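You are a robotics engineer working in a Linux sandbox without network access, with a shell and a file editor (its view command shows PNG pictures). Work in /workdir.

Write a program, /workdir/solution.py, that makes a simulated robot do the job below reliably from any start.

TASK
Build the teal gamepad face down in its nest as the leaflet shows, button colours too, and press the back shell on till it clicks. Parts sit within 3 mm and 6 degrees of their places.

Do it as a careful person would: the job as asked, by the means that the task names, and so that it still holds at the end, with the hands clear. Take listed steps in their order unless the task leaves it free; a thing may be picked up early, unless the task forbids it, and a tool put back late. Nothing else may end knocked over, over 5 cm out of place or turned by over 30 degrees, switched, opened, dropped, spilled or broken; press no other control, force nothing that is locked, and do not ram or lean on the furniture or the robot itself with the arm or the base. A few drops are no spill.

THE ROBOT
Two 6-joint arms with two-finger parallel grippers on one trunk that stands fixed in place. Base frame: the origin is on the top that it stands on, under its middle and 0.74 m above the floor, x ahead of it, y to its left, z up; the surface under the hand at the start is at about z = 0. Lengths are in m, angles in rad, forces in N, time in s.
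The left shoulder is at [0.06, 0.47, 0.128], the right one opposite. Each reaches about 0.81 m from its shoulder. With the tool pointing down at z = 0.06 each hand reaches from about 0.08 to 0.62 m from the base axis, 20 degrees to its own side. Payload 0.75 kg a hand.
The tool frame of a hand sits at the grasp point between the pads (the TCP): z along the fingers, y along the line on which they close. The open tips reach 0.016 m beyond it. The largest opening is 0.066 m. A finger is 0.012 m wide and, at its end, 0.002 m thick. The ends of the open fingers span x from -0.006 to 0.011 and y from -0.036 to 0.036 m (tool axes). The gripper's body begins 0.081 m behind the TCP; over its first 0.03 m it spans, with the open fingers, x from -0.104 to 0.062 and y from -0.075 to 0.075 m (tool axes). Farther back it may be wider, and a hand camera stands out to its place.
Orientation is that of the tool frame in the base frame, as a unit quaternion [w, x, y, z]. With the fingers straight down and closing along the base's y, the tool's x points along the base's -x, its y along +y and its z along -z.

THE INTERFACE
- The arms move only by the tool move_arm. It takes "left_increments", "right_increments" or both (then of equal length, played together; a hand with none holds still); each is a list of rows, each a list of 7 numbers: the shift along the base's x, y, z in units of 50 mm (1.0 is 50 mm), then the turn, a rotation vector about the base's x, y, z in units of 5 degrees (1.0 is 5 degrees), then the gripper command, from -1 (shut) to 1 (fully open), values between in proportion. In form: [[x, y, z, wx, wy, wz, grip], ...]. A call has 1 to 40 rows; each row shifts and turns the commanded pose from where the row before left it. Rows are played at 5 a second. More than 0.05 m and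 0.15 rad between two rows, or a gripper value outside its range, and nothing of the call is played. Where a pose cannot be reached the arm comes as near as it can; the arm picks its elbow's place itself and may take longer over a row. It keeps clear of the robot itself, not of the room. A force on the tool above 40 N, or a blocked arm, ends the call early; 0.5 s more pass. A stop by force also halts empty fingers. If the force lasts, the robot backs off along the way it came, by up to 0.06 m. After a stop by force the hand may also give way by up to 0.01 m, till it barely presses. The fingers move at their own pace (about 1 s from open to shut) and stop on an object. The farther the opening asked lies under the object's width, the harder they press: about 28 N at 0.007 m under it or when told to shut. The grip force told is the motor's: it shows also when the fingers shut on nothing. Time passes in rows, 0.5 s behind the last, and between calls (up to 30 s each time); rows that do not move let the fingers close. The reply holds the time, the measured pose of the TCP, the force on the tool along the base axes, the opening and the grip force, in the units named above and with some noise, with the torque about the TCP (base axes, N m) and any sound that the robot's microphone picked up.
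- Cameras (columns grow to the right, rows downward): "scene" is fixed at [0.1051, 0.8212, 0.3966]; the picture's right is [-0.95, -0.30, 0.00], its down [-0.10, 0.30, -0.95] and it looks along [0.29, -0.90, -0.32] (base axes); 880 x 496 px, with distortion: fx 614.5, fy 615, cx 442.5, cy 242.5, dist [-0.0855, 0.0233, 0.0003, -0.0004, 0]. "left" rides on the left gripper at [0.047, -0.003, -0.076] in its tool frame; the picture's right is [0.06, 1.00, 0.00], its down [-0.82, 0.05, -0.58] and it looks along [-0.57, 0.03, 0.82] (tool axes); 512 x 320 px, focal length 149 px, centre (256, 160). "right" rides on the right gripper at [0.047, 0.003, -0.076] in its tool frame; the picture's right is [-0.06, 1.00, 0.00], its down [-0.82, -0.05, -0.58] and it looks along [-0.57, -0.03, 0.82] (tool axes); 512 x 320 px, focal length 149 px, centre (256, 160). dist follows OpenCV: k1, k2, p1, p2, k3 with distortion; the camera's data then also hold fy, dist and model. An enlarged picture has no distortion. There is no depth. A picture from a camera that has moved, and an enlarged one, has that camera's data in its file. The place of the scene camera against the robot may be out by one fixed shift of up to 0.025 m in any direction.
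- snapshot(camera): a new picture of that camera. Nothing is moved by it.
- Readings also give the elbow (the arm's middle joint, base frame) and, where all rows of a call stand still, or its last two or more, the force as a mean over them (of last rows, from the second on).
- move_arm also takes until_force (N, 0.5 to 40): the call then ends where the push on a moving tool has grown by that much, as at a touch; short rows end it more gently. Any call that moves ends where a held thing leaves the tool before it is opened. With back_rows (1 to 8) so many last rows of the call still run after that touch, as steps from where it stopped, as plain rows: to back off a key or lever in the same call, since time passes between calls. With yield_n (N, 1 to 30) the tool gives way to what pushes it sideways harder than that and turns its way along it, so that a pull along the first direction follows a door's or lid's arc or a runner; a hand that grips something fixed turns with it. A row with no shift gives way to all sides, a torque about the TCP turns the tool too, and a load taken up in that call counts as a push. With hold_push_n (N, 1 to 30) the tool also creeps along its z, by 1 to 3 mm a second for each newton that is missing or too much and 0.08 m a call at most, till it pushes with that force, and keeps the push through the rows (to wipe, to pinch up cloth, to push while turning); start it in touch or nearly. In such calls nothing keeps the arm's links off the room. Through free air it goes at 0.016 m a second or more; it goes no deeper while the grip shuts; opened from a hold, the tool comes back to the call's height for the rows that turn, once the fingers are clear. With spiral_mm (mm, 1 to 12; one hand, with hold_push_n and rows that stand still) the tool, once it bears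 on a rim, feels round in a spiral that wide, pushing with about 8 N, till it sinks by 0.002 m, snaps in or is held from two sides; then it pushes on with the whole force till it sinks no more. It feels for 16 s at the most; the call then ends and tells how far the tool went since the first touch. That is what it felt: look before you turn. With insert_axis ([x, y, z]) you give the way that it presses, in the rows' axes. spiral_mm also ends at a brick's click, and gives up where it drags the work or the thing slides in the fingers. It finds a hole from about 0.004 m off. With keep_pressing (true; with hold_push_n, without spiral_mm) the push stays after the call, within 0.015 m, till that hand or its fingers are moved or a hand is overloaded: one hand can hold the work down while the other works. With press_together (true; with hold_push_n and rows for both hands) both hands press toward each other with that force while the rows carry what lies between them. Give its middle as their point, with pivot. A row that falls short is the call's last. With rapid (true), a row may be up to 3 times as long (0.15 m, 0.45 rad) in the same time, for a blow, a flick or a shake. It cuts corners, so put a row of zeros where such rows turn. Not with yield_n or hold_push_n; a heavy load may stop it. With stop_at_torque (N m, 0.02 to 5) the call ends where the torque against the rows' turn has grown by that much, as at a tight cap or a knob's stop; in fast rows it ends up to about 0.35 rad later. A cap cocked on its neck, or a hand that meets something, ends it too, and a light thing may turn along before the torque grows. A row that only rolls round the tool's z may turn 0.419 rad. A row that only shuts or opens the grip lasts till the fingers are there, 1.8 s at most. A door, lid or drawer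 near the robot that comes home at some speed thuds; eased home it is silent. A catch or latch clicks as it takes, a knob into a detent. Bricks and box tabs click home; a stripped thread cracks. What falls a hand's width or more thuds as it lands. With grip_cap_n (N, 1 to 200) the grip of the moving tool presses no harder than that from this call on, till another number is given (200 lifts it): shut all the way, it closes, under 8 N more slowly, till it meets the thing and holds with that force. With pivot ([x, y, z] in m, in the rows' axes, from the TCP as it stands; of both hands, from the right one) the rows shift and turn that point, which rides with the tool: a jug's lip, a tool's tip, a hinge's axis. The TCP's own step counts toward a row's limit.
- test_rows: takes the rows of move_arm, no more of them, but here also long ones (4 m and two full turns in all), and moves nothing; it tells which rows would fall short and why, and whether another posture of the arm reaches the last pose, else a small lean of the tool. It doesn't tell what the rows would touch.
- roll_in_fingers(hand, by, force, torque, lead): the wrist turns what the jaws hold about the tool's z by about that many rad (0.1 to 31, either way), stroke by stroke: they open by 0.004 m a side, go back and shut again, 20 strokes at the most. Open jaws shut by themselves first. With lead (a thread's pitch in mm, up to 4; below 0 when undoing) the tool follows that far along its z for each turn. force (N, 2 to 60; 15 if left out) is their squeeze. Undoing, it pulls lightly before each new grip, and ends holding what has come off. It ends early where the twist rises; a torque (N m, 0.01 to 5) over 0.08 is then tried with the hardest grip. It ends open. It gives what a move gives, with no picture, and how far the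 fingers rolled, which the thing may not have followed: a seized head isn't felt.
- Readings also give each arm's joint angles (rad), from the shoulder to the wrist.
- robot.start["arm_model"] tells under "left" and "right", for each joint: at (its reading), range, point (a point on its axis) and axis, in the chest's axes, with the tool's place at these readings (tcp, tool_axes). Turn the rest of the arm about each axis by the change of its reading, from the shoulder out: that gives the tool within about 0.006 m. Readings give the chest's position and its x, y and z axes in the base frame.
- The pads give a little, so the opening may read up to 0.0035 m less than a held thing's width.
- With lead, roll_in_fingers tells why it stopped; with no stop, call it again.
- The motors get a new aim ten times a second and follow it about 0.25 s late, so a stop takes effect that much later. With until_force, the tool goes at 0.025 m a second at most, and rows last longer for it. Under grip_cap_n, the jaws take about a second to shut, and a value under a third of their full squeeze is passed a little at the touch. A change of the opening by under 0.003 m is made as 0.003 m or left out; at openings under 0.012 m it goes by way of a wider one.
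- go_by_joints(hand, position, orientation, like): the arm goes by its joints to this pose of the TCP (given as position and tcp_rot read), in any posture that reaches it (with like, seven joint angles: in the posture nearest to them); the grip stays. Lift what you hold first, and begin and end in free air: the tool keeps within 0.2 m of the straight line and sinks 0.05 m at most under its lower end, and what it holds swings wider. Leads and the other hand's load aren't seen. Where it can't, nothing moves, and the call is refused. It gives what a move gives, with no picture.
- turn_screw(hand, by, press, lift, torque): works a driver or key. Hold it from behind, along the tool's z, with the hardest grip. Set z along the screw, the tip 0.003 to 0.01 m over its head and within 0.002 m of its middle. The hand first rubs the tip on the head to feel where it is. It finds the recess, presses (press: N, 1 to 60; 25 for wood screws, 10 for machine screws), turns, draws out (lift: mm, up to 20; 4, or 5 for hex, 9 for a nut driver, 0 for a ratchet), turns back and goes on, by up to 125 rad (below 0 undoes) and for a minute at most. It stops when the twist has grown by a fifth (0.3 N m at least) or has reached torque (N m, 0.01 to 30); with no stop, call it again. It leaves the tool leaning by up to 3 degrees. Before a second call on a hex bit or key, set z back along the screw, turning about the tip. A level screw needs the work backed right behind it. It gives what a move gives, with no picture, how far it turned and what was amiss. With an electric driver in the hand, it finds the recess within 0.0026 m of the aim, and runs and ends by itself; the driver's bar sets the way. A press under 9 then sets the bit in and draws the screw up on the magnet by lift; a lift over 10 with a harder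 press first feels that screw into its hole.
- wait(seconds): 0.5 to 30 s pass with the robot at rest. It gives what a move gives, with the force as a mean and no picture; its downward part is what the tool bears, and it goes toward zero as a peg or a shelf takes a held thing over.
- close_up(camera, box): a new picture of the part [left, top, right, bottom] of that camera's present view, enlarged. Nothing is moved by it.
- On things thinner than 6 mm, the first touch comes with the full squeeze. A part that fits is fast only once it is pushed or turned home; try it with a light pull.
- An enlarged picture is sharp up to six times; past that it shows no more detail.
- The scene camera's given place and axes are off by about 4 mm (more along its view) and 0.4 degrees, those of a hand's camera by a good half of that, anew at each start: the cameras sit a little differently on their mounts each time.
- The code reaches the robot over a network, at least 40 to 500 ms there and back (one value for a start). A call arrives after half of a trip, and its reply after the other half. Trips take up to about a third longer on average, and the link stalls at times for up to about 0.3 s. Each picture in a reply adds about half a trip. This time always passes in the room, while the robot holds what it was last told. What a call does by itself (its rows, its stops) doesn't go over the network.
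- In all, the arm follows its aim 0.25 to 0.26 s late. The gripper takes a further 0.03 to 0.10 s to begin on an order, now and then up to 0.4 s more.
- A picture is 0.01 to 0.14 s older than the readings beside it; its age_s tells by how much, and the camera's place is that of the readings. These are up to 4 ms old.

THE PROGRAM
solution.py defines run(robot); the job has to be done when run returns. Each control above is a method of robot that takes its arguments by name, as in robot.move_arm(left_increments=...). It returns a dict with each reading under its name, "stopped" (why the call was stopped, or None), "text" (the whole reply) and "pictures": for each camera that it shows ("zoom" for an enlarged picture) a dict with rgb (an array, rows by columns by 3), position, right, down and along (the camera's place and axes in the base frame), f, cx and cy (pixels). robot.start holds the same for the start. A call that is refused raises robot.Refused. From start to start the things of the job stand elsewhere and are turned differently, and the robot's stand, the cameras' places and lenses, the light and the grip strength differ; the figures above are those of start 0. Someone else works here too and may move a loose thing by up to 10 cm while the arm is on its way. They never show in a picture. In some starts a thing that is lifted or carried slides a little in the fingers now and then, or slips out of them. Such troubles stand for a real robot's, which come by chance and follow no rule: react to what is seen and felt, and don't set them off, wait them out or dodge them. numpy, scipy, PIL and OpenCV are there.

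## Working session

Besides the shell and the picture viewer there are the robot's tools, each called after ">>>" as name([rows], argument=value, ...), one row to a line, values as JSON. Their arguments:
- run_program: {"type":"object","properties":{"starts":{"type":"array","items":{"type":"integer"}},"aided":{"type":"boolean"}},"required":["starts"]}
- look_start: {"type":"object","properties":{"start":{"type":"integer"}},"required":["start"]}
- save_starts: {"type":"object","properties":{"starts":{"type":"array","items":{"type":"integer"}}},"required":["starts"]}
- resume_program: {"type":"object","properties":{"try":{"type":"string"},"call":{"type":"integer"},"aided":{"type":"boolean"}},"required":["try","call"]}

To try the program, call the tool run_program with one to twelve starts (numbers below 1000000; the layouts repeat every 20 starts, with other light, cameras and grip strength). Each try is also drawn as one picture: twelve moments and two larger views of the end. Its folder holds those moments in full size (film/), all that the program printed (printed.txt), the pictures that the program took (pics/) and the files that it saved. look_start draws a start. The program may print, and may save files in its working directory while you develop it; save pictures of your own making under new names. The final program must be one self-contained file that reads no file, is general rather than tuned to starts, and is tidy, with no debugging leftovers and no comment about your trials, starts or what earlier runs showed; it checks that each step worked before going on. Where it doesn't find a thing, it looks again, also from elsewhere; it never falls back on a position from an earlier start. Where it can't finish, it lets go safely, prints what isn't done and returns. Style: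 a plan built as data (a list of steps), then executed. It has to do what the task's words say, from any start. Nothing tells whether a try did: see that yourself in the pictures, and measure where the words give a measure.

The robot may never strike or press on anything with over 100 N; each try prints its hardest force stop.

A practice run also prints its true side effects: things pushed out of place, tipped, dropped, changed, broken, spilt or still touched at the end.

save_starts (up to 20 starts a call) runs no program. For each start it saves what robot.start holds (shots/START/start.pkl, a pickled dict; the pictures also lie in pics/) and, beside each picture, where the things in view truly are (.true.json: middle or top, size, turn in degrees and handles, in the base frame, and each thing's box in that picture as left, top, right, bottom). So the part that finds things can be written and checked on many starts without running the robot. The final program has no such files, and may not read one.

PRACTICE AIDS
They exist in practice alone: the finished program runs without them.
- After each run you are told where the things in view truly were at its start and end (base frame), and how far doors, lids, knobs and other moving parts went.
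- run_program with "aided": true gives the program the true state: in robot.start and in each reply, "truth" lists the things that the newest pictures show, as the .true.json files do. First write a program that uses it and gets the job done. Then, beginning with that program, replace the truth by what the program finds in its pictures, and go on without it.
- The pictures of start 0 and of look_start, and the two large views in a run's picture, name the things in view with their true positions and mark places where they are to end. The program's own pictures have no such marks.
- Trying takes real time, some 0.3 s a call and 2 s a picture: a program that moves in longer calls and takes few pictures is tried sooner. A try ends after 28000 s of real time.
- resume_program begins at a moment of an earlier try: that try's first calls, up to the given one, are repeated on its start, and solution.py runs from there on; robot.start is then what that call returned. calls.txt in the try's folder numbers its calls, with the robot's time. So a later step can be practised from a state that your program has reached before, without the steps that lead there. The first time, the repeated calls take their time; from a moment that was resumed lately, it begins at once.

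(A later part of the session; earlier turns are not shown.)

View /workdir/v/a.png

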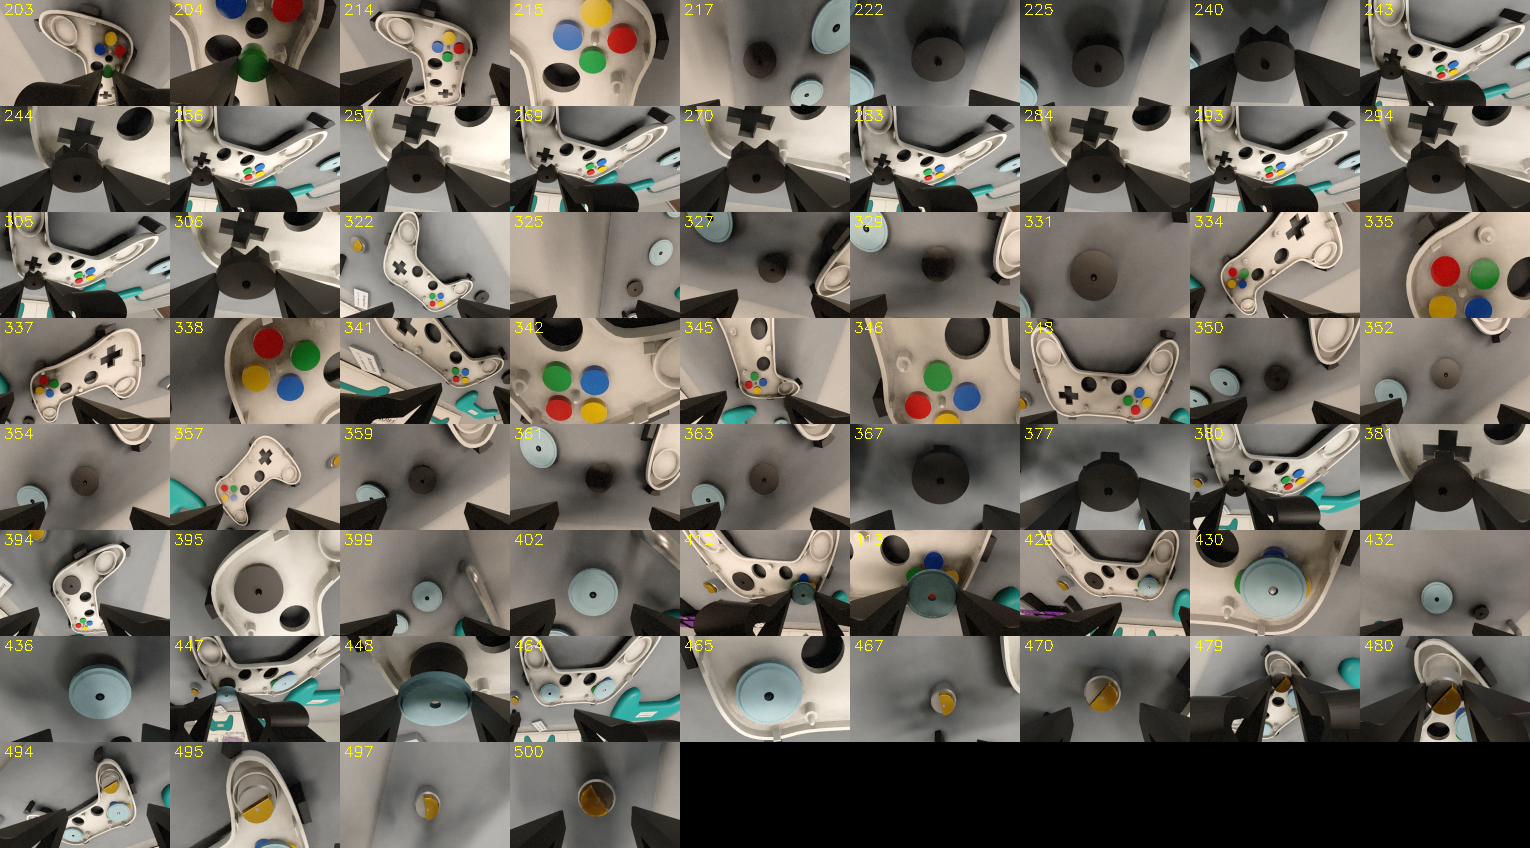

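```bash
cd /workdir; ls runs | grep ^043; cat dev/sh.py; ls runs/043_start20410; cat runs/043_start20410/printed.txt; wc -l solution.py
```

```text
043_start20410
043_start21531
043_start22652
043_start23773
043_start24894
043_start25015
043_start26136
043_start27257
043_start28378
043_start29499
"""sh.py RUN first last cols width : sheet of a final run's own pictures"""
import sys,glob,cv2,numpy as np,os
run,a,b,cols,w=sys.argv[1],*map(int,sys.argv[2:6])
ims=[]
for f in sorted(glob.glob(f'/workdir/runs/{run}/pics/*_zoom.png'),key=lambda f:int(os.path.basename(f).split('_')[0])):
    n=int(os.path.basename(f).split('_')[0])
    if a<=n<=b:
        im=cv2.imread(f); im=(255*(im/255)**0.7).astype(np.uint8); im=cv2.resize(im,(w,w*5//8),interpolation=cv2.INTER_AREA); cv2.putText(im,str(n),(3,14),0,0.5,(0,255,255),1); ims.append(im)
ims+=[ims[0]*0]*(-len(ims)%cols)
cv2.imwrite('/workdir/v/a.png',np.vstack([np.hstack(ims[k:k+cols]) for k in range(0,len(ims),cols)]))
calls.txt
film
film.png
pics
printed.txt
solution.py
The leaflet shows: {'far': 'red', 'left': 'yellow', 'near': 'blue', 'right': 'green'}
The back shell has clicked home.
2284 solution.py
```

```bash
cd /workdir; for r in runs/043_*; do echo $r $(ls $r/pics/*_zoom.png | wc -l) $(ls $r/pics/*_zoom.png | sed 's/.*\///; s/_.*//' | sort -n | tr '\n' ' '); done; cmp solution.py runs/043_start20410/solution.py && echo same; tail -5 runs/043_start20410/calls.txt
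```

```text
runs/043_start20410 121 004 006 008 009 012 014 017 019 023 026 028 029 031 034 037 039 042 044 046 049 052 055 058 061 064 067 070 073 077 079 082 084 087 090 094 105 106 115 116 128 129 132 136 147 148 164 165 168 171 183 184 193 194 208 209 213 216 227 228 239 240 244 246 249 258 261 274 279 294 298 299 311 312 315 319 329 330 344 345 359 360 362 367 377 378 392 393 395 399 410 413 427 428 431 434 449 452 465 466 468 471 483 486 497 498 500 504 515 516 529 530 532 533 535 536 540 543 554 556 559 576
runs/043_start21531 136 004 006 008 009 012 015 017 020 024 026 028 029 032 035 038 040 043 045 048 050 053 056 059 062 065 068 070 073 077 079 082 084 086 090 094 106 107 120 121 132 133 135 139 150 151 162 163 165 168 179 180 193 194 197 200 211 212 223 224 228 231 240 244 254 259 267 270 271 285 286 289 292 303 304 315 316 319 323 333 334 345 346 348 352 362 376 380 382 384 386 389 391 393 397 408 409 427 428 431 434 445 446 459 460 463 466 476 477 490 491 494 497 513 516 529 530 532 533 535 536 538 539 541 543 545 547 549 566 568 581 582 585 589 600 603 620
runs/043_start22652 106 004 006 008 009 012 014 017 019 023 026 028 029 031 034 037 039 042 044 046 049 052 055 058 061 064 067 069 072 076 079 084 094 095 107 108 110 114 124 125 135 136 148 149 152 155 166 167 176 177 180 183 194 205 209 221 222 237 238 240 245 259 263 264 276 277 280 284 294 295 307 308 310 314 326 327 341 342 344 348 358 359 371 372 375 378 389 390 403 404 406 409 420 423 438 439 442 445 455 457 470 471 475 478 488 491 508
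runs/043_start23773 119 004 006 008 009 012 014 017 019 023 026 028 029 031 034 037 039 042 046 048 050 053 056 059 062 065 069 072 075 078 081 084 096 097 112 113 115 119 130 142 145 158 159 174 175 179 183 195 207 210 222 223 235 236 239 242 268 269 281 282 284 287 297 300 301 313 314 316 320 330 331 346 347 349 352 362 363 379 380 382 385 397 409 412 423 424 438 443 445 448 450 460 461 474 475 477 480 481 485 496 497 509 510 513 516 526 529 544 545 548 551 561 563 576 577 580 583 595 597 611
runs/043_start24894 154 004 006 008 009 012 014 017 019 023 026 028 029 032 035 038 040 043 045 047 050 053 056 058 061 064 067 070 073 077 079 082 084 087 089 093 104 105 118 119 122 126 137 138 153 154 156 159 170 171 183 184 186 191 203 204 214 215 217 222 225 240 243 244 256 257 269 270 283 284 293 294 305 306 322 325 327 329 331 334 335 337 338 341 342 345 346 348 350 352 354 357 359 361 363 367 377 380 381 394 395 399 402 412 413 429 430 432 436 447 448 464 465 467 470 479 480 494 495 497 500 511 512 524 525 527 531 542 544 546 548 551 553 554 556 557 559 560 563 574 577 593 594 596 599 602 616 617 632 633 636 640 652 655 669
runs/043_start25015 115 004 006 008 009 012 014 017 019 023 026 028 029 031 034 037 039 042 044 046 049 052 055 058 060 064 067 069 072 077 079 082 085 088 091 096 106 107 120 121 123 128 139 140 152 153 156 160 170 171 181 182 194 195 198 203 216 217 227 228 231 233 236 244 248 249 260 261 264 268 278 279 293 294 296 300 310 311 324 325 328 331 342 355 358 370 386 389 400 401 415 416 419 422 433 434 449 450 453 456 466 469 484 485 487 489 492 504 507 519 520 523 526 537 540 553
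runs/043_start26136 119 004 006 008 010 012 015 017 021 025 028 030 031 034 037 040 042 045 047 050 052 055 058 061 064 067 070 073 076 080 082 086 089 101 102 114 115 117 121 132 133 146 147 149 153 164 165 179 180 195 196 198 201 213 226 230 243 244 254 255 258 262 270 274 285 288 297 300 301 310 311 324 325 338 339 342 345 355 356 371 372 386 387 389 393 405 406 418 419 421 425 437 438 451 452 455 458 469 470 483 484 486 489 500 501 517 518 520 523 535 536 546 547 560 561 565 568 579 582 598
runs/043_start27257 115 004 006 008 009 012 014 017 019 023 026 028 029 032 035 037 040 043 045 047 050 053 056 059 061 064 067 070 073 077 079 082 086 091 101 102 111 112 125 126 138 139 152 153 157 159 162 173 174 187 188 190 194 205 206 218 219 221 225 234 235 247 248 251 256 270 274 275 290 291 295 298 308 309 323 324 326 330 342 343 354 355 357 361 373 387 390 400 404 415 416 418 422 437 438 452 453 455 458 468 469 485 486 488 491 502 505 517 520 533 534 538 541 552 555 574
runs/043_start28378 106 004 006 009 010 012 015 018 020 024 027 029 030 033 036 039 041 044 046 049 051 054 057 060 062 065 068 070 073 077 079 084 097 098 111 112 114 118 129 130 143 144 146 150 161 162 173 174 177 179 182 193 194 207 208 212 216 226 229 239 243 250 253 254 266 267 270 273 284 285 298 299 301 306 317 318 333 334 336 339 350 351 368 369 371 374 385 386 400 401 404 407 418 419 434 435 437 440 451 454 466 467 470 473 484 487 501
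runs/043_start29499 121 004 006 008 009 012 014 017 019 023 026 028 029 031 034 037 039 042 044 046 049 052 055 057 060 063 066 069 071 075 077 080 083 085 088 092 097 108 109 122 123 133 134 137 140 151 152 162 163 175 176 178 182 192 193 202 203 212 213 225 226 237 238 240 243 257 258 270 271 274 278 286 289 302 306 315 319 320 332 333 336 340 350 351 362 363 366 370 386 387 399 400 402 405 416 417 431 432 435 438 449 450 464 465 467 470 481 482 496 497 499 503 513 514 529 530 533 537 548 550 553 566
same
548 969.4 s move_arm
549 970.4 s move_arm
550 972.4 s move_arm
551 974.8 s move_arm
552 978.1 s move_arm
```

```bash
cd /workdir; cat src/p7_job*
```

```text
# ---------------------------------------------------------------------------------- job

# Sights are (distance, slant from the vertical, bearing); a search pass adds where to look, around the nest.
CALIBRATION_SIGHTS = [(210, 30, -50), (190, 35, 20), (190, 25, -120), (170, 40, -70), (230, 30, -20), (230, 30, -90)]
SEARCH_PASSES = [((-150, -10, 125), range(-280, 281, 140), (245, 20, None)),
                 ((-200, -75, 50, 160), range(-350, 351, 140), (230, 15, 120)),
                 ((-150, -10, 125), range(-420, 421, 140), (215, 35, -90))]
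INSERTION_SHIFTS = [(0, 0), (0, 0), (1.2, 0), (-1.2, 0), (0, 1.2), (0, -1.2)]
TRIES = 8


class Builder:
    """Does the steps of the plan with both arms."""

    def __init__(self, robot):
        self.robot = robot
        self.arms = [Arm(robot, side) for side in ("left", "right")]
        self.bench = Bench()
        self.parked = set()
        self.setbacks = 0           # in the present step; they make the cameras try other views
        self.unproven = []          # (arm, hand pose) of the present step's grasps that have come to nothing so far
        self.chance = np.random.default_rng(0)

    def route(self, arm, goal, exact=False):
        """Move a hand to a pose by a free way; an exact one ends with a leg of its own."""
        stops = choose_route(arm, goal, self.bench.terrain(layer=45))
        legs = [arm.line(start, end, 30) for start, end in zip(stops, stops[1:])]
        if exact and len(legs) > 1:
            arm.follow(np.concatenate(legs[:-1]))
            arm.slide_to(goal, 12)
        elif legs:
            arm.follow(np.concatenate(legs))

    def park(self, arm):
        if arm not in self.parked:
            self.route(arm, hand_pose((260, 370 * arm.sign, 190), -20 * arm.sign, 0))
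            self.parked.add(arm)

    def travel(self, arm, goal, exact=False):
        """Move a hand to a pose, with the other one out of its way."""
        for other in self.arms:
            if other is not arm:
                self.park(other)
        self.parked.discard(arm)
        self.route(arm, goal, exact)

    def visits(self, point, sights, arms=None):
        """Bring a camera to each sight (distance, slant, bearing) of a point that is in reach; yields its arm."""
        for distance, slant, bearing in sights:
            if bearing is None and self.setbacks > 1:
                bearing = self.chance.uniform(-180, 180)
            terrain = self.bench.terrain()
            options = [(*choose_viewpoint(arm, point, distance, slant, bearing, terrain), arm)
                       for arm in arms or self.arms]
            hand, _, arm = min(options, key=lambda option: option[1] + 0.5 * (option[2] in self.parked))
            if hand is not None:
                arm.grip = WIDEST
                self.travel(arm, hand)
                yield arm

    # ---- getting to know the robot and the bench

    def calibrate(self):
        """Measure each arm's camera mount and joint offsets on the front shell."""
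        bench, sightings = self.bench, []
        for arm in self.arms:
            for x, y in ((270, 70), (220, 0), (330, 130), (180, 150)):
                self.travel(arm, hand_pose((x, y * arm.sign, 190), -25 * arm.sign, -10))
                fit = bench.spot_shell(arm.look(grid((0, 600), (-600, 600))))
                if fit.quality > 0.55 and self.measure_fingers(arm):
                    break
            else:
                raise Trouble(f"the {arm.side} camera does not find the front shell")
            if bench.shell is None:
                bench.shell = level(fit.pose)
            pose, whites = fit.pose, []
            sights = [(distance, slant, bearing * arm.sign) for distance, slant, bearing in CALIBRATION_SIGHTS]
            for _ in chain([arm], self.visits(apply(bench.shell, (-22, 0, RIM)), sights, [arm])):
                view = arm.look(bench.shell_model.corners(pose, 14))
                fit = refine(bench.shell_model, pose, view, (6, 4, *FINE), belief(pose, 10, 3))
                if fit.quality > 0.6:
                    sightings.append((arm, arm.angles, inv(view.camera) @ fit.pose))
                    floor = apply(fit.pose, grid(range(-2, 10, 2), range(-8, 9, 2), FLOOR))
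                    whites.append(np.median(view.sample(view.project(floor)[None])[0], 0))
                    pose = bench.shell = fit_arms(self.arms, sightings, bench.shell)
                if len(whites) == 5:
                    break
            if len(whites) < 3:
                raise Trouble(f"the {arm.side} arm could not be calibrated")
            arm.balance = max(1, WHITE / np.median(whites)) / np.median([white / white.mean() for white in whites], 0)

    def measure_fingers(self, arm):
        """Find where the camera sits against the fingertips."""
        fits = []
        for opening in (54, 36):
            arm.set_grip(opening)
            view = arm.look(apply(arm.pose, grid((-16, 12), (-opening / 2 - 14, opening / 2 + 14))))
            view.camera, view.covers, view.rgb = arm.mount, [], 16 * np.sqrt(view.rgb)
            fits.append(refine(fingers_model(arm.opening), np.eye(4), view, (6, 4, 2, 1, 0.5, 0.5),
                               belief(np.eye(4), 3, 0.2)))
        good = [gap(fit.pose, np.eye(4)) for fit in fits if fit.quality > 0.75]
        if good:
            arm.mount = inv(moved(np.eye(4), np.mean(good, 0))) @ arm.mount
        return bool(good)

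    def find_leaflet(self):
        bench = self.bench
        for y in (0, -120, 120):
            for arm in self.visits(apply(bench.shell, (190, y, 45)), [(290, 45, 0), (250, 35, 20)]):
                fit = bench.spot_leaflet(arm.look(apply(bench.shell, grid((150, 240), (y - 260, y + 260), 45))))
                if fit.quality > 0.65 and fit.count > 90:
                    bench.leaflet = fit.pose
                    return
        raise Trouble("the leaflet is not to be found")

    def read_leaflet(self):
        """Give each button the hole that the leaflet shows for its colour; two views must agree."""
        bench, readings = self.bench, []
        sights = [(250, 55, 0), (290, 60, 15), (220, 50, -15), (330, 65, 0), (190, 45, 0), (370, 65, -10)]
        for arm in self.visits(apply(bench.leaflet, DIAMOND), sights):
            colours = bench.read_colours(arm.look(apply(bench.leaflet, DIAMOND + grid((-30, 30), (-30, 30)))))
            if colours and colours in readings:
                for hole, colour in colours.items():
                    bench.parts[f"{colour} button"].seat = pose_of((*BUTTON_HOLES[hole], FLOOR - STEM_LENGTH))
                print("The leaflet shows:", colours)
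                return
            readings.append(colours)
        raise Trouble("the button colours in the leaflet can't be made out")

    def search(self, wanted, near, passes):
        """Look over the bench, nearest places first, until the wanted parts have been seen well."""
        bench = self.bench
        for xs, ys, sight in passes:
            spots = list(apply(bench.shell, grid(xs, ys, 10)))
            while spots and any(part.score < SURE for part in wanted):
                near = spots.pop(int(np.argmin(np.linalg.norm((spots - near) * [1, 1.3, 0], axis=1))))
                for arm in self.visits(near, [sight]):
                    bench.scan(arm.look(near + grid((-85, 85), (-85, 85))))

    def survey(self):
        start = [arm for arm in self.arms if arm not in self.parked][0].pose[:3, 3]
        for part in self.bench.parts.values():
            part.lose(self.bench.shell[:3, 3])
        self.search(self.bench.parts.values(), start, SEARCH_PASSES[:1])
        self.bench.sort_twins()

    def confirm(self, part):
        """Look at the part from close by; tells whether it is about where it was thought to be."""
        model = part.model
        middle, distance = apply(part.pose, model.middle), 115 + model.radius
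        facing = heading_of(-part.pose[:3, 2]) if 25 < tilt_of(part.pose) < 100 else None
        slant = 55 if tilt_of(part.pose) > 60 and model.radius > 20 else 25     # a flat part is not to be seen edge-on
        best = Fit(part.pose)
        for arm in self.visits(middle, [(distance, slant, facing), (distance + 30, 5, None), (distance + 20, 35, 90)]):
            fit = self.bench.identify(part, arm.look(model.corners(part.pose, 25)))
            best = fit if fit.score > best.score else best
            if best.score > SURE + 0.15 * part.fallen:
                break
        if best.score < DOUBTFUL + 0.05:
            part.lose(middle)
            return False
        part.pose, part.score = best.pose, best.score
        return True

    def locate(self, part):
        """See the part from close by; where it isn't there, search for it."""
        part.fallen |= self.setbacks > 2
        for search_pass in SEARCH_PASSES:
            if part.pose is not None and self.confirm(part):
                return
            self.search([part], part.last_place, [search_pass])
            part.fallen |= part.score < SURE
        if part.pose is None or not self.confirm(part):
            raise Trouble(f"the {part.name} is not to be found")

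    def see_shell(self, arm, covers=()):
        """The front shell's pose as this arm finds it from where it is, or None."""
        bench = self.bench
        if bench.closed():
            return None
        view = bench.shell_view(arm.look(bench.shell_model.corners(bench.shell, 6)), covers)
        fit = track(bench.shell_model, view, belief(bench.shell, (3, 3, 1.5), (0.4, 0.4, 1.5)), 8)
        if fit.quality > 0.5 and fit.count > 40:
            bench.shell = level(fit.pose)
            return fit.pose
        return None

    def find_shell(self):
        """Look for the front shell afresh, in case that its board has been shifted."""
        bench = self.bench
        for arm in self.visits(apply(bench.shell, (-22, 0, RIM)), [(210, 20, None), (290, 20, None)]):
            if self.see_shell(arm) is not None:
                return
            fit = bench.spot_shell(arm.look(bench.shell_model.corners(bench.shell, 110)))
            shift = gap(fit.pose, bench.shell)
            if fit.quality > 0.55 and fit.count > 150 and norm(shift[:3]) < 130 and norm(shift[3:]) < 0.6:
                bench.shell = level(fit.pose)

    # ---- handling the parts

    def distrust(self, arm, hand):
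        """What a grasp costs extra for being like those that came to nothing."""
        return sum(0.6 + 2 * (np.trace(hand[:3, :3].T @ tried[:3, :3]) > 2.6)
                   for other, tried in self.unproven if other is arm)

    def approach(self, part):
        """Plan the part's carry and bring the hand over it, planning anew if it lies otherwise than thought."""
        bench, model = self.bench, part.model
        for replanned in range(3):
            if replanned:
                self.unproven.pop()
            terrain = bench.terrain(without=part)
            holds = [replace(hold, cost=hold.cost + self.distrust(arm, part.pose @ hold.grasp))
                     for arm in self.arms for hold in holds_on(part, arm, terrain)]
            load = plan_transfer(part, holds, self.arms, bench)
            hand, arm = part.pose @ load.hold.grasp, load.hold.arm
            self.unproven.append((arm, hand))
            arm.grip = load.hold.opening
            height, up = apply(part.pose, model.points)[:, 2].max() + 20 - hand[2, 3], arm.upward(hand)
            self.travel(arm, raised(hand, height, up / up[2]), exact=True)
            view = bench.part_view(arm.look(model.corners(part.pose, 10)), part)
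            sway = 0.5 if abs(part.pose[2, 2]) > 0.9995 else 3
            fit = track(model, view, belief(part.pose, (4, 4, 3 if part.fallen else 1.5), (sway, sway, 3)), 7)
            if fit.quality < 0.5:
                raise Trouble(f"the {part.name} is no longer where it was")
            if part.ways == 1 and tilt_of(fit.pose) < 45:       # in the hand's shade no glare hides a print
                fit.pose = view.right_way_round(model, fit.pose, may_be_flipped=False)
            change, part.pose = gap(fit.pose @ load.hold.grasp, hand), fit.pose
            hand = part.pose @ load.hold.grasp
            if norm(change[:3]) < 6 and norm(change[3:]) < 0.1 and norm(gap(arm.within_reach(hand), hand)) < 1:
                return load
        raise Trouble(f"the {part.name} can't be made out well enough to take it")

    def pick(self, part):
        """Take the part up; gives the transfer that is then under way."""
        load = self.approach(part)
        hold, arm = load.hold, load.hold.arm
        hand = part.pose @ hold.grasp
        height = arm.descend(hand)
        for _ in range(4):
            if height < -1.6:       # a sticking joint has jumped
                arm.rise(10)
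                height = arm.descend(hand)
        if height > 2.5 or norm(gap(arm.pose, raised(hand, height, arm.upward(hand)))[:3]) > 3.5:
            arm.rise(25)
            raise Trouble(f"the fingers do not get around the {part.name}")
        arm.set_grip(0)
        if not arm.holds(hold.width):
            arm.set_grip(hold.opening)
            arm.rise(30)
            raise Trouble(f"the fingers missed the {part.name}")
        planned = inv(hold.grasp)
        load.held = moved(planned, gap(inv(arm.pose) @ part.pose, planned) * [1, 0, 1, 0, 1, 0])
        arm.load = load
        part.lose(hand[:3, 3])
        self.draw_out(arm, 15 + part.entry)
        if part.lifted:
            self.measure_turn(arm)
        return arm.load

    def nearby_seat(self, arm):
        return arm.load.part.nearby_seat(self.bench.shell, arm.pose @ arm.load.held)

    def captured(self, arm):
        return arm.load.part.captive and self.nearby_seat(arm) is not None

    def draw_out(self, arm, height):
        """Lift the load. Part way in its seat it is first lined up, lest it hook the shell; a captive one stays in."""
        part, seat = arm.load.part, self.nearby_seat(arm)
        if seat is not None:
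            lined_up = raised(seat, part.entry + 1) @ inv(arm.load.held)
            if part.captive or norm(gap(lined_up, arm.pose)[:2]) > 1:
                arm.slide_to(lined_up, 3)
            if part.captive:
                arm.slide_to(raised(lined_up, 4), 3)
                return
        arm.rise(height)

    def measure_load(self, arm):
        """Find how the part sits in the fingers now; gives the view, or None if it can't be made out."""
        load, model = arm.load, arm.load.part.model
        if not arm.holds(load.hold.width):
            raise Trouble(f"the {load.part.name} has left the fingers")
        view = arm.look(model.corners(arm.pose @ load.held, 9))
        hand = arm.pose
        expected = hand @ load.held
        fit = track(model, view, belief(expected, (1.5, 0.6, 1), (1, 1.5, 3), hand[:3, :3]), 3)
        if fit.quality < 0.8:
            swung = hand @ turned(Y, np.arange(-30, 31, 10)) @ load.held
            slid = track(model, view, belief(expected, (5, 0.6, 5), (2, 15, 4), hand[:3, :3]), 7, swung)
            fit = slid if slid.quality > fit.quality + 0.12 and slid.found > 1.25 * fit.found else fit
        if fit.quality < 0.45:
            return None
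        load.held = inv(hand) @ (fit.pose if load.part.ways == 1 else spun_like(fit.pose, expected))
        return view

    def measure_turn(self, arm):
        """Find how a part is turned that shows this only when lifted, and plan its carry anew."""
        load, part = arm.load, arm.load.part
        view = self.measure_load(arm)
        if view is None:
            raise Trouble(f"the {part.name} can't be made out in the fingers")
        pose = arm.pose @ load.held
        fits = [refine(part.lifted, start, view, FINE[2:], belief(start, 0.5, (1, 1, 4)))
                for start in pose @ turned(Z, np.arange(-45, 45, 5))]
        turn = inv(pose) @ spun_like(pose, max(fits, key=lambda fit: fit.quality).pose)
        load.held = load.held @ turn
        hold = replace(load.hold, grasp=inv(turn) @ load.hold.grasp)
        arm.load = replace(plan_transfer(part, [hold], self.arms, self.bench), held=load.held)

    def measure_shell(self, arm, hover):
        """The front shell's pose as this arm finds it, from as near to a pose as the load allows."""
        bench, load = self.bench, arm.load
        if self.captured(arm):
            shell = self.see_shell(arm, [(load.part.model.solids, arm.pose @ load.held)])
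            return bench.shell if shell is None else shell
        shifts = grid((0, -40, 40, -80, 80), (0, -40, 40, -80, 80), 12)
        shifts[0] = 0
        hands = pose_of(shifts) @ hover
        usable = arm.reaches(hands) & (free_room(arm, hands, bench.terrain()) >= 8) | ~shifts.any(1)

        def merit(hand):
            view = bench.shell_view(arm.preview(hand), [(load.part.model.solids, hand @ load.held)])
            return min(150, len(visible_edges(bench.shell_model, bench.shell, view)[0])) - 0.6 * norm(gap(hand, hover))

        for hand in sorted(hands[usable], key=merit, reverse=True)[:3]:
            if norm(gap(hand, arm.pose) * [1, 1, 1, 99, 99, 99]) > 10:
                self.travel(arm, hand, exact=True)
            shell = self.see_shell(arm, [(load.part.model.solids, arm.pose @ load.held)])
            if shell is not None:
                return shell
        raise Trouble("the front shell is not where it was")

    def insert(self, load):
        """Set the held part into its seat and let go; where it catches, try again a little to each side."""
        part, arm = load.part, load.hold.arm
        seat, hover = inv(self.bench.shell) @ raised(load.target, -part.release), part.entry + 18
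        depth = part.release - 1.5
        for attempt, (ahead, aside) in enumerate(INSERTION_SHIFTS):
            shell = self.measure_shell(arm, raised(self.bench.shell @ seat @ inv(load.held), hover))
            above = raised(shell @ seat @ inv(load.held), hover)
            if norm(gap(above, arm.pose)[:3]) > 12 and not self.captured(arm):
                self.travel(arm, above, exact=True)
            seen = self.measure_load(arm)
            slip = gap(inv(load.held), load.hold.grasp)
            if seen is None or np.degrees(norm(slip[3:5])) > 15:
                raise Trouble(f"the {part.name} has shifted in the fingers")
            goal = shell @ seat @ inv(load.held)
            across = unit(goal[:3, 1] * (X + Y))
            goal = pose_of(ahead * np.cross(across, Z) + aside * across) @ goal
            height = depth + arm.descend(raised(goal, depth), part.entry + 0.8 - depth)
            if height < part.release + 0.6 + 0.25 * attempt:
                self.let_go(arm)
                return
            if part.captive:
                self.measure_load(arm)
            self.draw_out(arm, hover - height)
        raise Trouble(f"the {part.name} does not go into its place")

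    def let_go(self, arm):
        load, arm.load = arm.load, None
        load.part.pose = arm.pose @ load.held
        arm.set_grip(min(load.hold.width + 5, WIDEST))
        arm.rise(max(10, apply(load.part.pose, load.part.model.points)[:, 2].max() + 18 - arm.pose[2, 3]))

    def set_down(self, load):
        arm = load.hold.arm
        self.travel(arm, raised(load.target @ inv(load.held), 25), exact=True)
        self.measure_load(arm)
        if arm.descend(raised(load.target @ inv(load.held), -1), 4) > 12 and self.setbacks < 3:
            arm.rise(20)
            raise Trouble(f"something is in the way under the {load.part.name}")
        self.let_go(arm)

    def sits_right(self, part, arms):
        """Whether the part sits in its seat: more slanting views must show that than deny it."""
        bench, model, votes = self.bench, part.model, 0
        middle, part.seated = pose_of(model.middle), False
        most_askew = 4.5 if model.radius < 25 else 2.2      # a wide part leans only a little when it rests on a rim
        sights = [(150 + model.radius, 35, bearing and bearing * arms[0].sign) for bearing in (None, 60, -60, -130)]
        for arm in self.visits(apply(bench.shell @ part.seat, model.middle), sights, arms):
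            shell = self.see_shell(arm, [(model.solids, bench.shell @ part.seat)])
            seat = (bench.shell if shell is None else shell) @ part.seat
            view = bench.part_view(arm.look(model.corners(seat, 8)), part)
            fit = track(model, view, belief(seat, 1.5, 4), 5)
            error = gap(fit.pose @ middle, seat @ middle)
            sight = unit((seat @ middle)[:3, 3] - view.camera[:3, 3])
            across, along = norm(np.cross(error[:3], sight)), abs(error[:3] @ sight)
            askew = np.degrees(max(norm(error[3:5]), abs(error[5]) * (part.ways == 1)))
            if fit.quality > 0.5:
                in_place = across < (3 if shell is None else 1.7) and along < 4 and askew < most_askew
                votes += 1 if in_place and not bench.misturned(part, fit.pose, view) else -1
            if votes > 0:
                return True
        return False

    def inspect(self, before):
        """See that the earlier parts still sit right, where a fall may have upset them; set them in anew if not."""
        earlier = list(takewhile(lambda part: part is not before, self.bench.parts.values()))
        for part in earlier:
            if part.doubted and self.bench.exposed(part):
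                part.seated = self.sits_right(part, self.arms)
            part.doubted = False
        for part in earlier:
            if not part.seated:
                print(f"The {part.name} has been upset and is set in anew.")
                self.install(part.name)

    def clear_hands(self):
        """Set down what is still held, and give up the place of what has slipped out."""
        for arm in self.arms:
            load = arm.load
            if load:
                arm.set_grip(0)
                if not arm.holds(load.hold.width):
                    load.part.lose(arm.pose[:3, 3])
                    load.part.fallen, arm.load = True, None
                    for part in self.bench.parts.values():
                        part.doubted = part.seated
                elif self.captured(arm):
                    arm.descend(self.nearby_seat(arm) @ inv(load.held), load.part.entry)
                    self.let_go(arm)
                else:
                    load.target = plan_set_down(load, self.arms, self.bench)
                    self.set_down(load)

    def recover(self):
        self.clear_hands()
        if self.bench.leaflet is not None and not self.bench.closed():
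            self.find_shell()

    # ---- the steps of the assembly

    def install(self, name):
        part = self.bench.parts[name]
        for arm in self.arms:
            arm.clicked = False
        while part.stopovers < 8:
            self.locate(part)
            if not self.bench.on_shell(part):
                self.inspect(before=part)
            load = self.pick(part)
            if load.final:
                self.insert(load)
                part.seated = self.sits_right(part, [load.hold.arm])
                if not part.seated:
                    raise Trouble(f"the {name} does not sit right")
                self.unproven.pop()
                return
            self.set_down(load)
            self.unproven.pop()
            part.stopovers += 1
        raise Trouble(f"the {name} can't be brought within reach of its place")

    def press_home(self, name):
        """Press the part down with shut fingers until it clicks; if it won't, have it set on anew."""
        part = self.bench.parts[name]
        if not part.seated:
            self.install(name)
        for spot in LABEL + grid([0], (0, 15, -15)):
            place = apply(self.bench.shell @ part.seat, spot)
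            hands = hand_pose(place, *combinations(np.arange(-180, 180, 15), (0, -5, -10, -15)))
            arm = min(self.arms, key=lambda arm: strain(arm, hands).min())
            hand = hands[strain(arm, hands).argmin()]
            arm.grip = 0
            self.travel(arm, raised(hand, 25), exact=True)
            arm.set_grip(0)
            height = arm.descend(raised(hand, -4), 8) - 4
            if height < part.entry - 3 and not arm.clicked:
                arm.press()
            arm.rise(30)
            if any(arm.clicked for arm in self.arms):
                print(f"The {name} has clicked home.")
                return
        part.seated = False
        raise Trouble(f"the {name} does not click home")

    def stand_clear(self):
        self.clear_hands()
        for arm in sorted(self.arms, key=lambda arm: arm.pose[2, 3]):
            self.park(arm)

    def attempt(self, action, *arguments):
        """Do a step, recovering and starting over after trouble; tells whether it got done."""
        self.unproven = []
        for setbacks in range(TRIES):
            self.setbacks = setbacks
            try:
                if setbacks:
                    self.recover()
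                getattr(self, action)(*arguments)
                return True
            except Exception as trouble:
                print(f"Trouble: {trouble}.")
        return False


PLAN = [
    ("calibrate",),
    ("find_leaflet",),
    ("read_leaflet",),
    ("survey",),
    ("install", "red button"),
    ("install", "yellow button"),
    ("install", "blue button"),
    ("install", "green button"),
    ("install", "cross"),
    ("install", "left pad"),
    ("install", "right pad"),
    ("install", "left motor"),
    ("install", "right motor"),
    ("install", "main board"),
    ("install", "battery"),
    ("install", "back shell"),
    ("press_home", "back shell"),
]


def run(robot):
    builder = Builder(robot)
    for done, step in enumerate(PLAN):
        if not builder.attempt(*step):
            print("Not done:", "; ".join(" ".join(step).replace("_", " ") for step in PLAN[done:]))
            break
    if not builder.attempt("stand_clear"):
        print("Not done: the hands are not clear of the work.")
```

```bash
cd /workdir; cat > dev/hid.py <<'E'
import sys,glob,cv2,numpy as np,os
rows=[]
for run in sys.argv[2:]:
    ns=sorted(int(os.path.basename(f).split('_')[0]) for f in glob.glob(f'/workdir/runs/{run}/pics/*_zoom.png'))
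    firsts=[n for n in ns if n+1 in ns and n-1 not in ns][-int(sys.argv[1]):]
    ims=[]
    for n in firsts:
        im=cv2.imread(f'/workdir/runs/{run}/pics/{n:03d}_zoom.png'); im=(255*(im/255)**0.7).astype(np.uint8)
        im=cv2.resize(im,(320,200),interpolation=cv2.INTER_AREA); cv2.putText(im,f'{run[9:]}:{n}',(3,14),0,0.5,(0,255,255),1); ims.append(im)
    rows.append(np.hstack(ims))
cv2.imwrite('/workdir/v/a.png',np.vstack(rows))
E
python3 dev/hid.py 6 043_start20410 043_start21531 043_start22652 043_start23773 043_start25015
```

```text
(no output)
```

View /workdir/v/a.png

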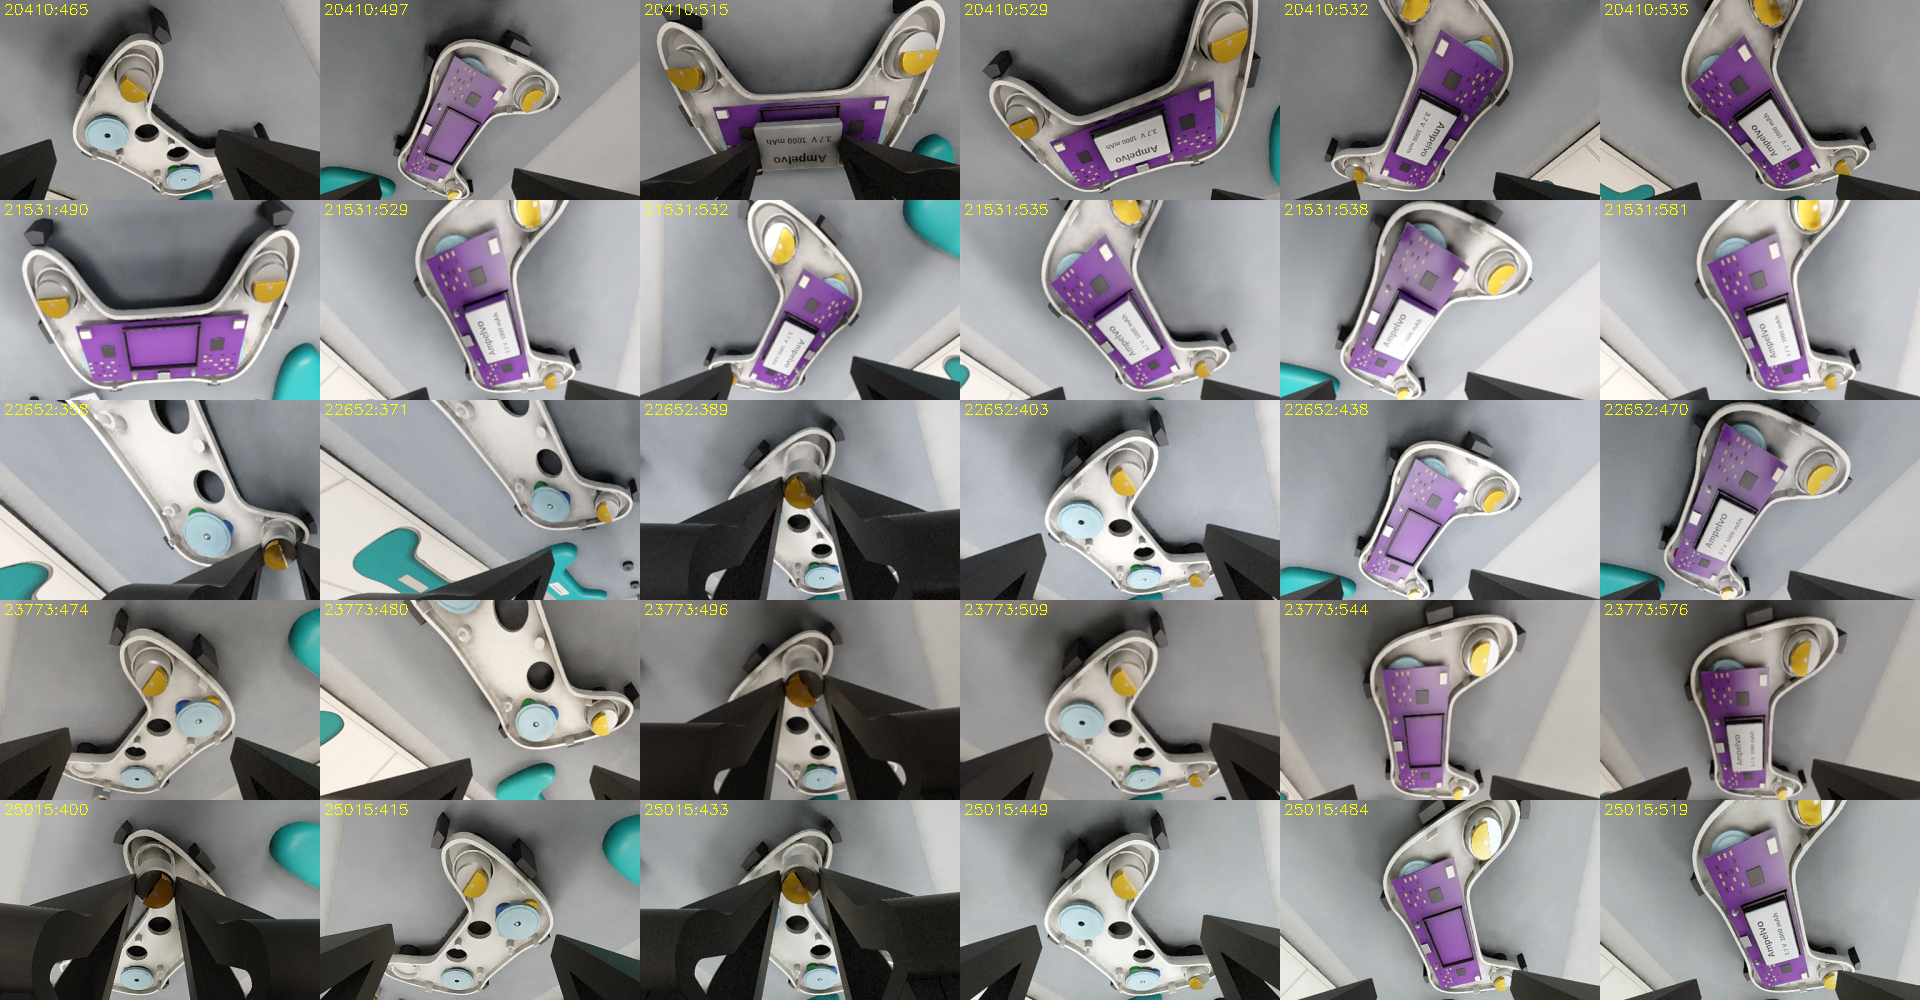

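```bash
cd /workdir; python3 dev/hid.py 6 043_start24894 043_start26136 043_start27257 043_start28378 043_start29499; grep -h . runs/043_*/printed.txt | sort | uniq -c | sort -rn
```

```text
     10 The leaflet shows: {'far': 'red', 'left': 'yellow', 'near': 'blue', 'right': 'green'}
     10 The back shell has clicked home.
      2 Trouble: neither hand can take the cross on from where it is.
      1 Trouble: the right arm was stopped in row 16 (right hand): the held thing left the tool.
      1 Trouble: the right arm was stopped in row 14 (right hand): the held thing left the tool.
      1 Trouble: the left motor is no longer where it was.
      1 Trouble: the left motor has left the fingers.
      1 Trouble: the cross does not go into its place.
      1 Trouble: the battery does not sit right.
```

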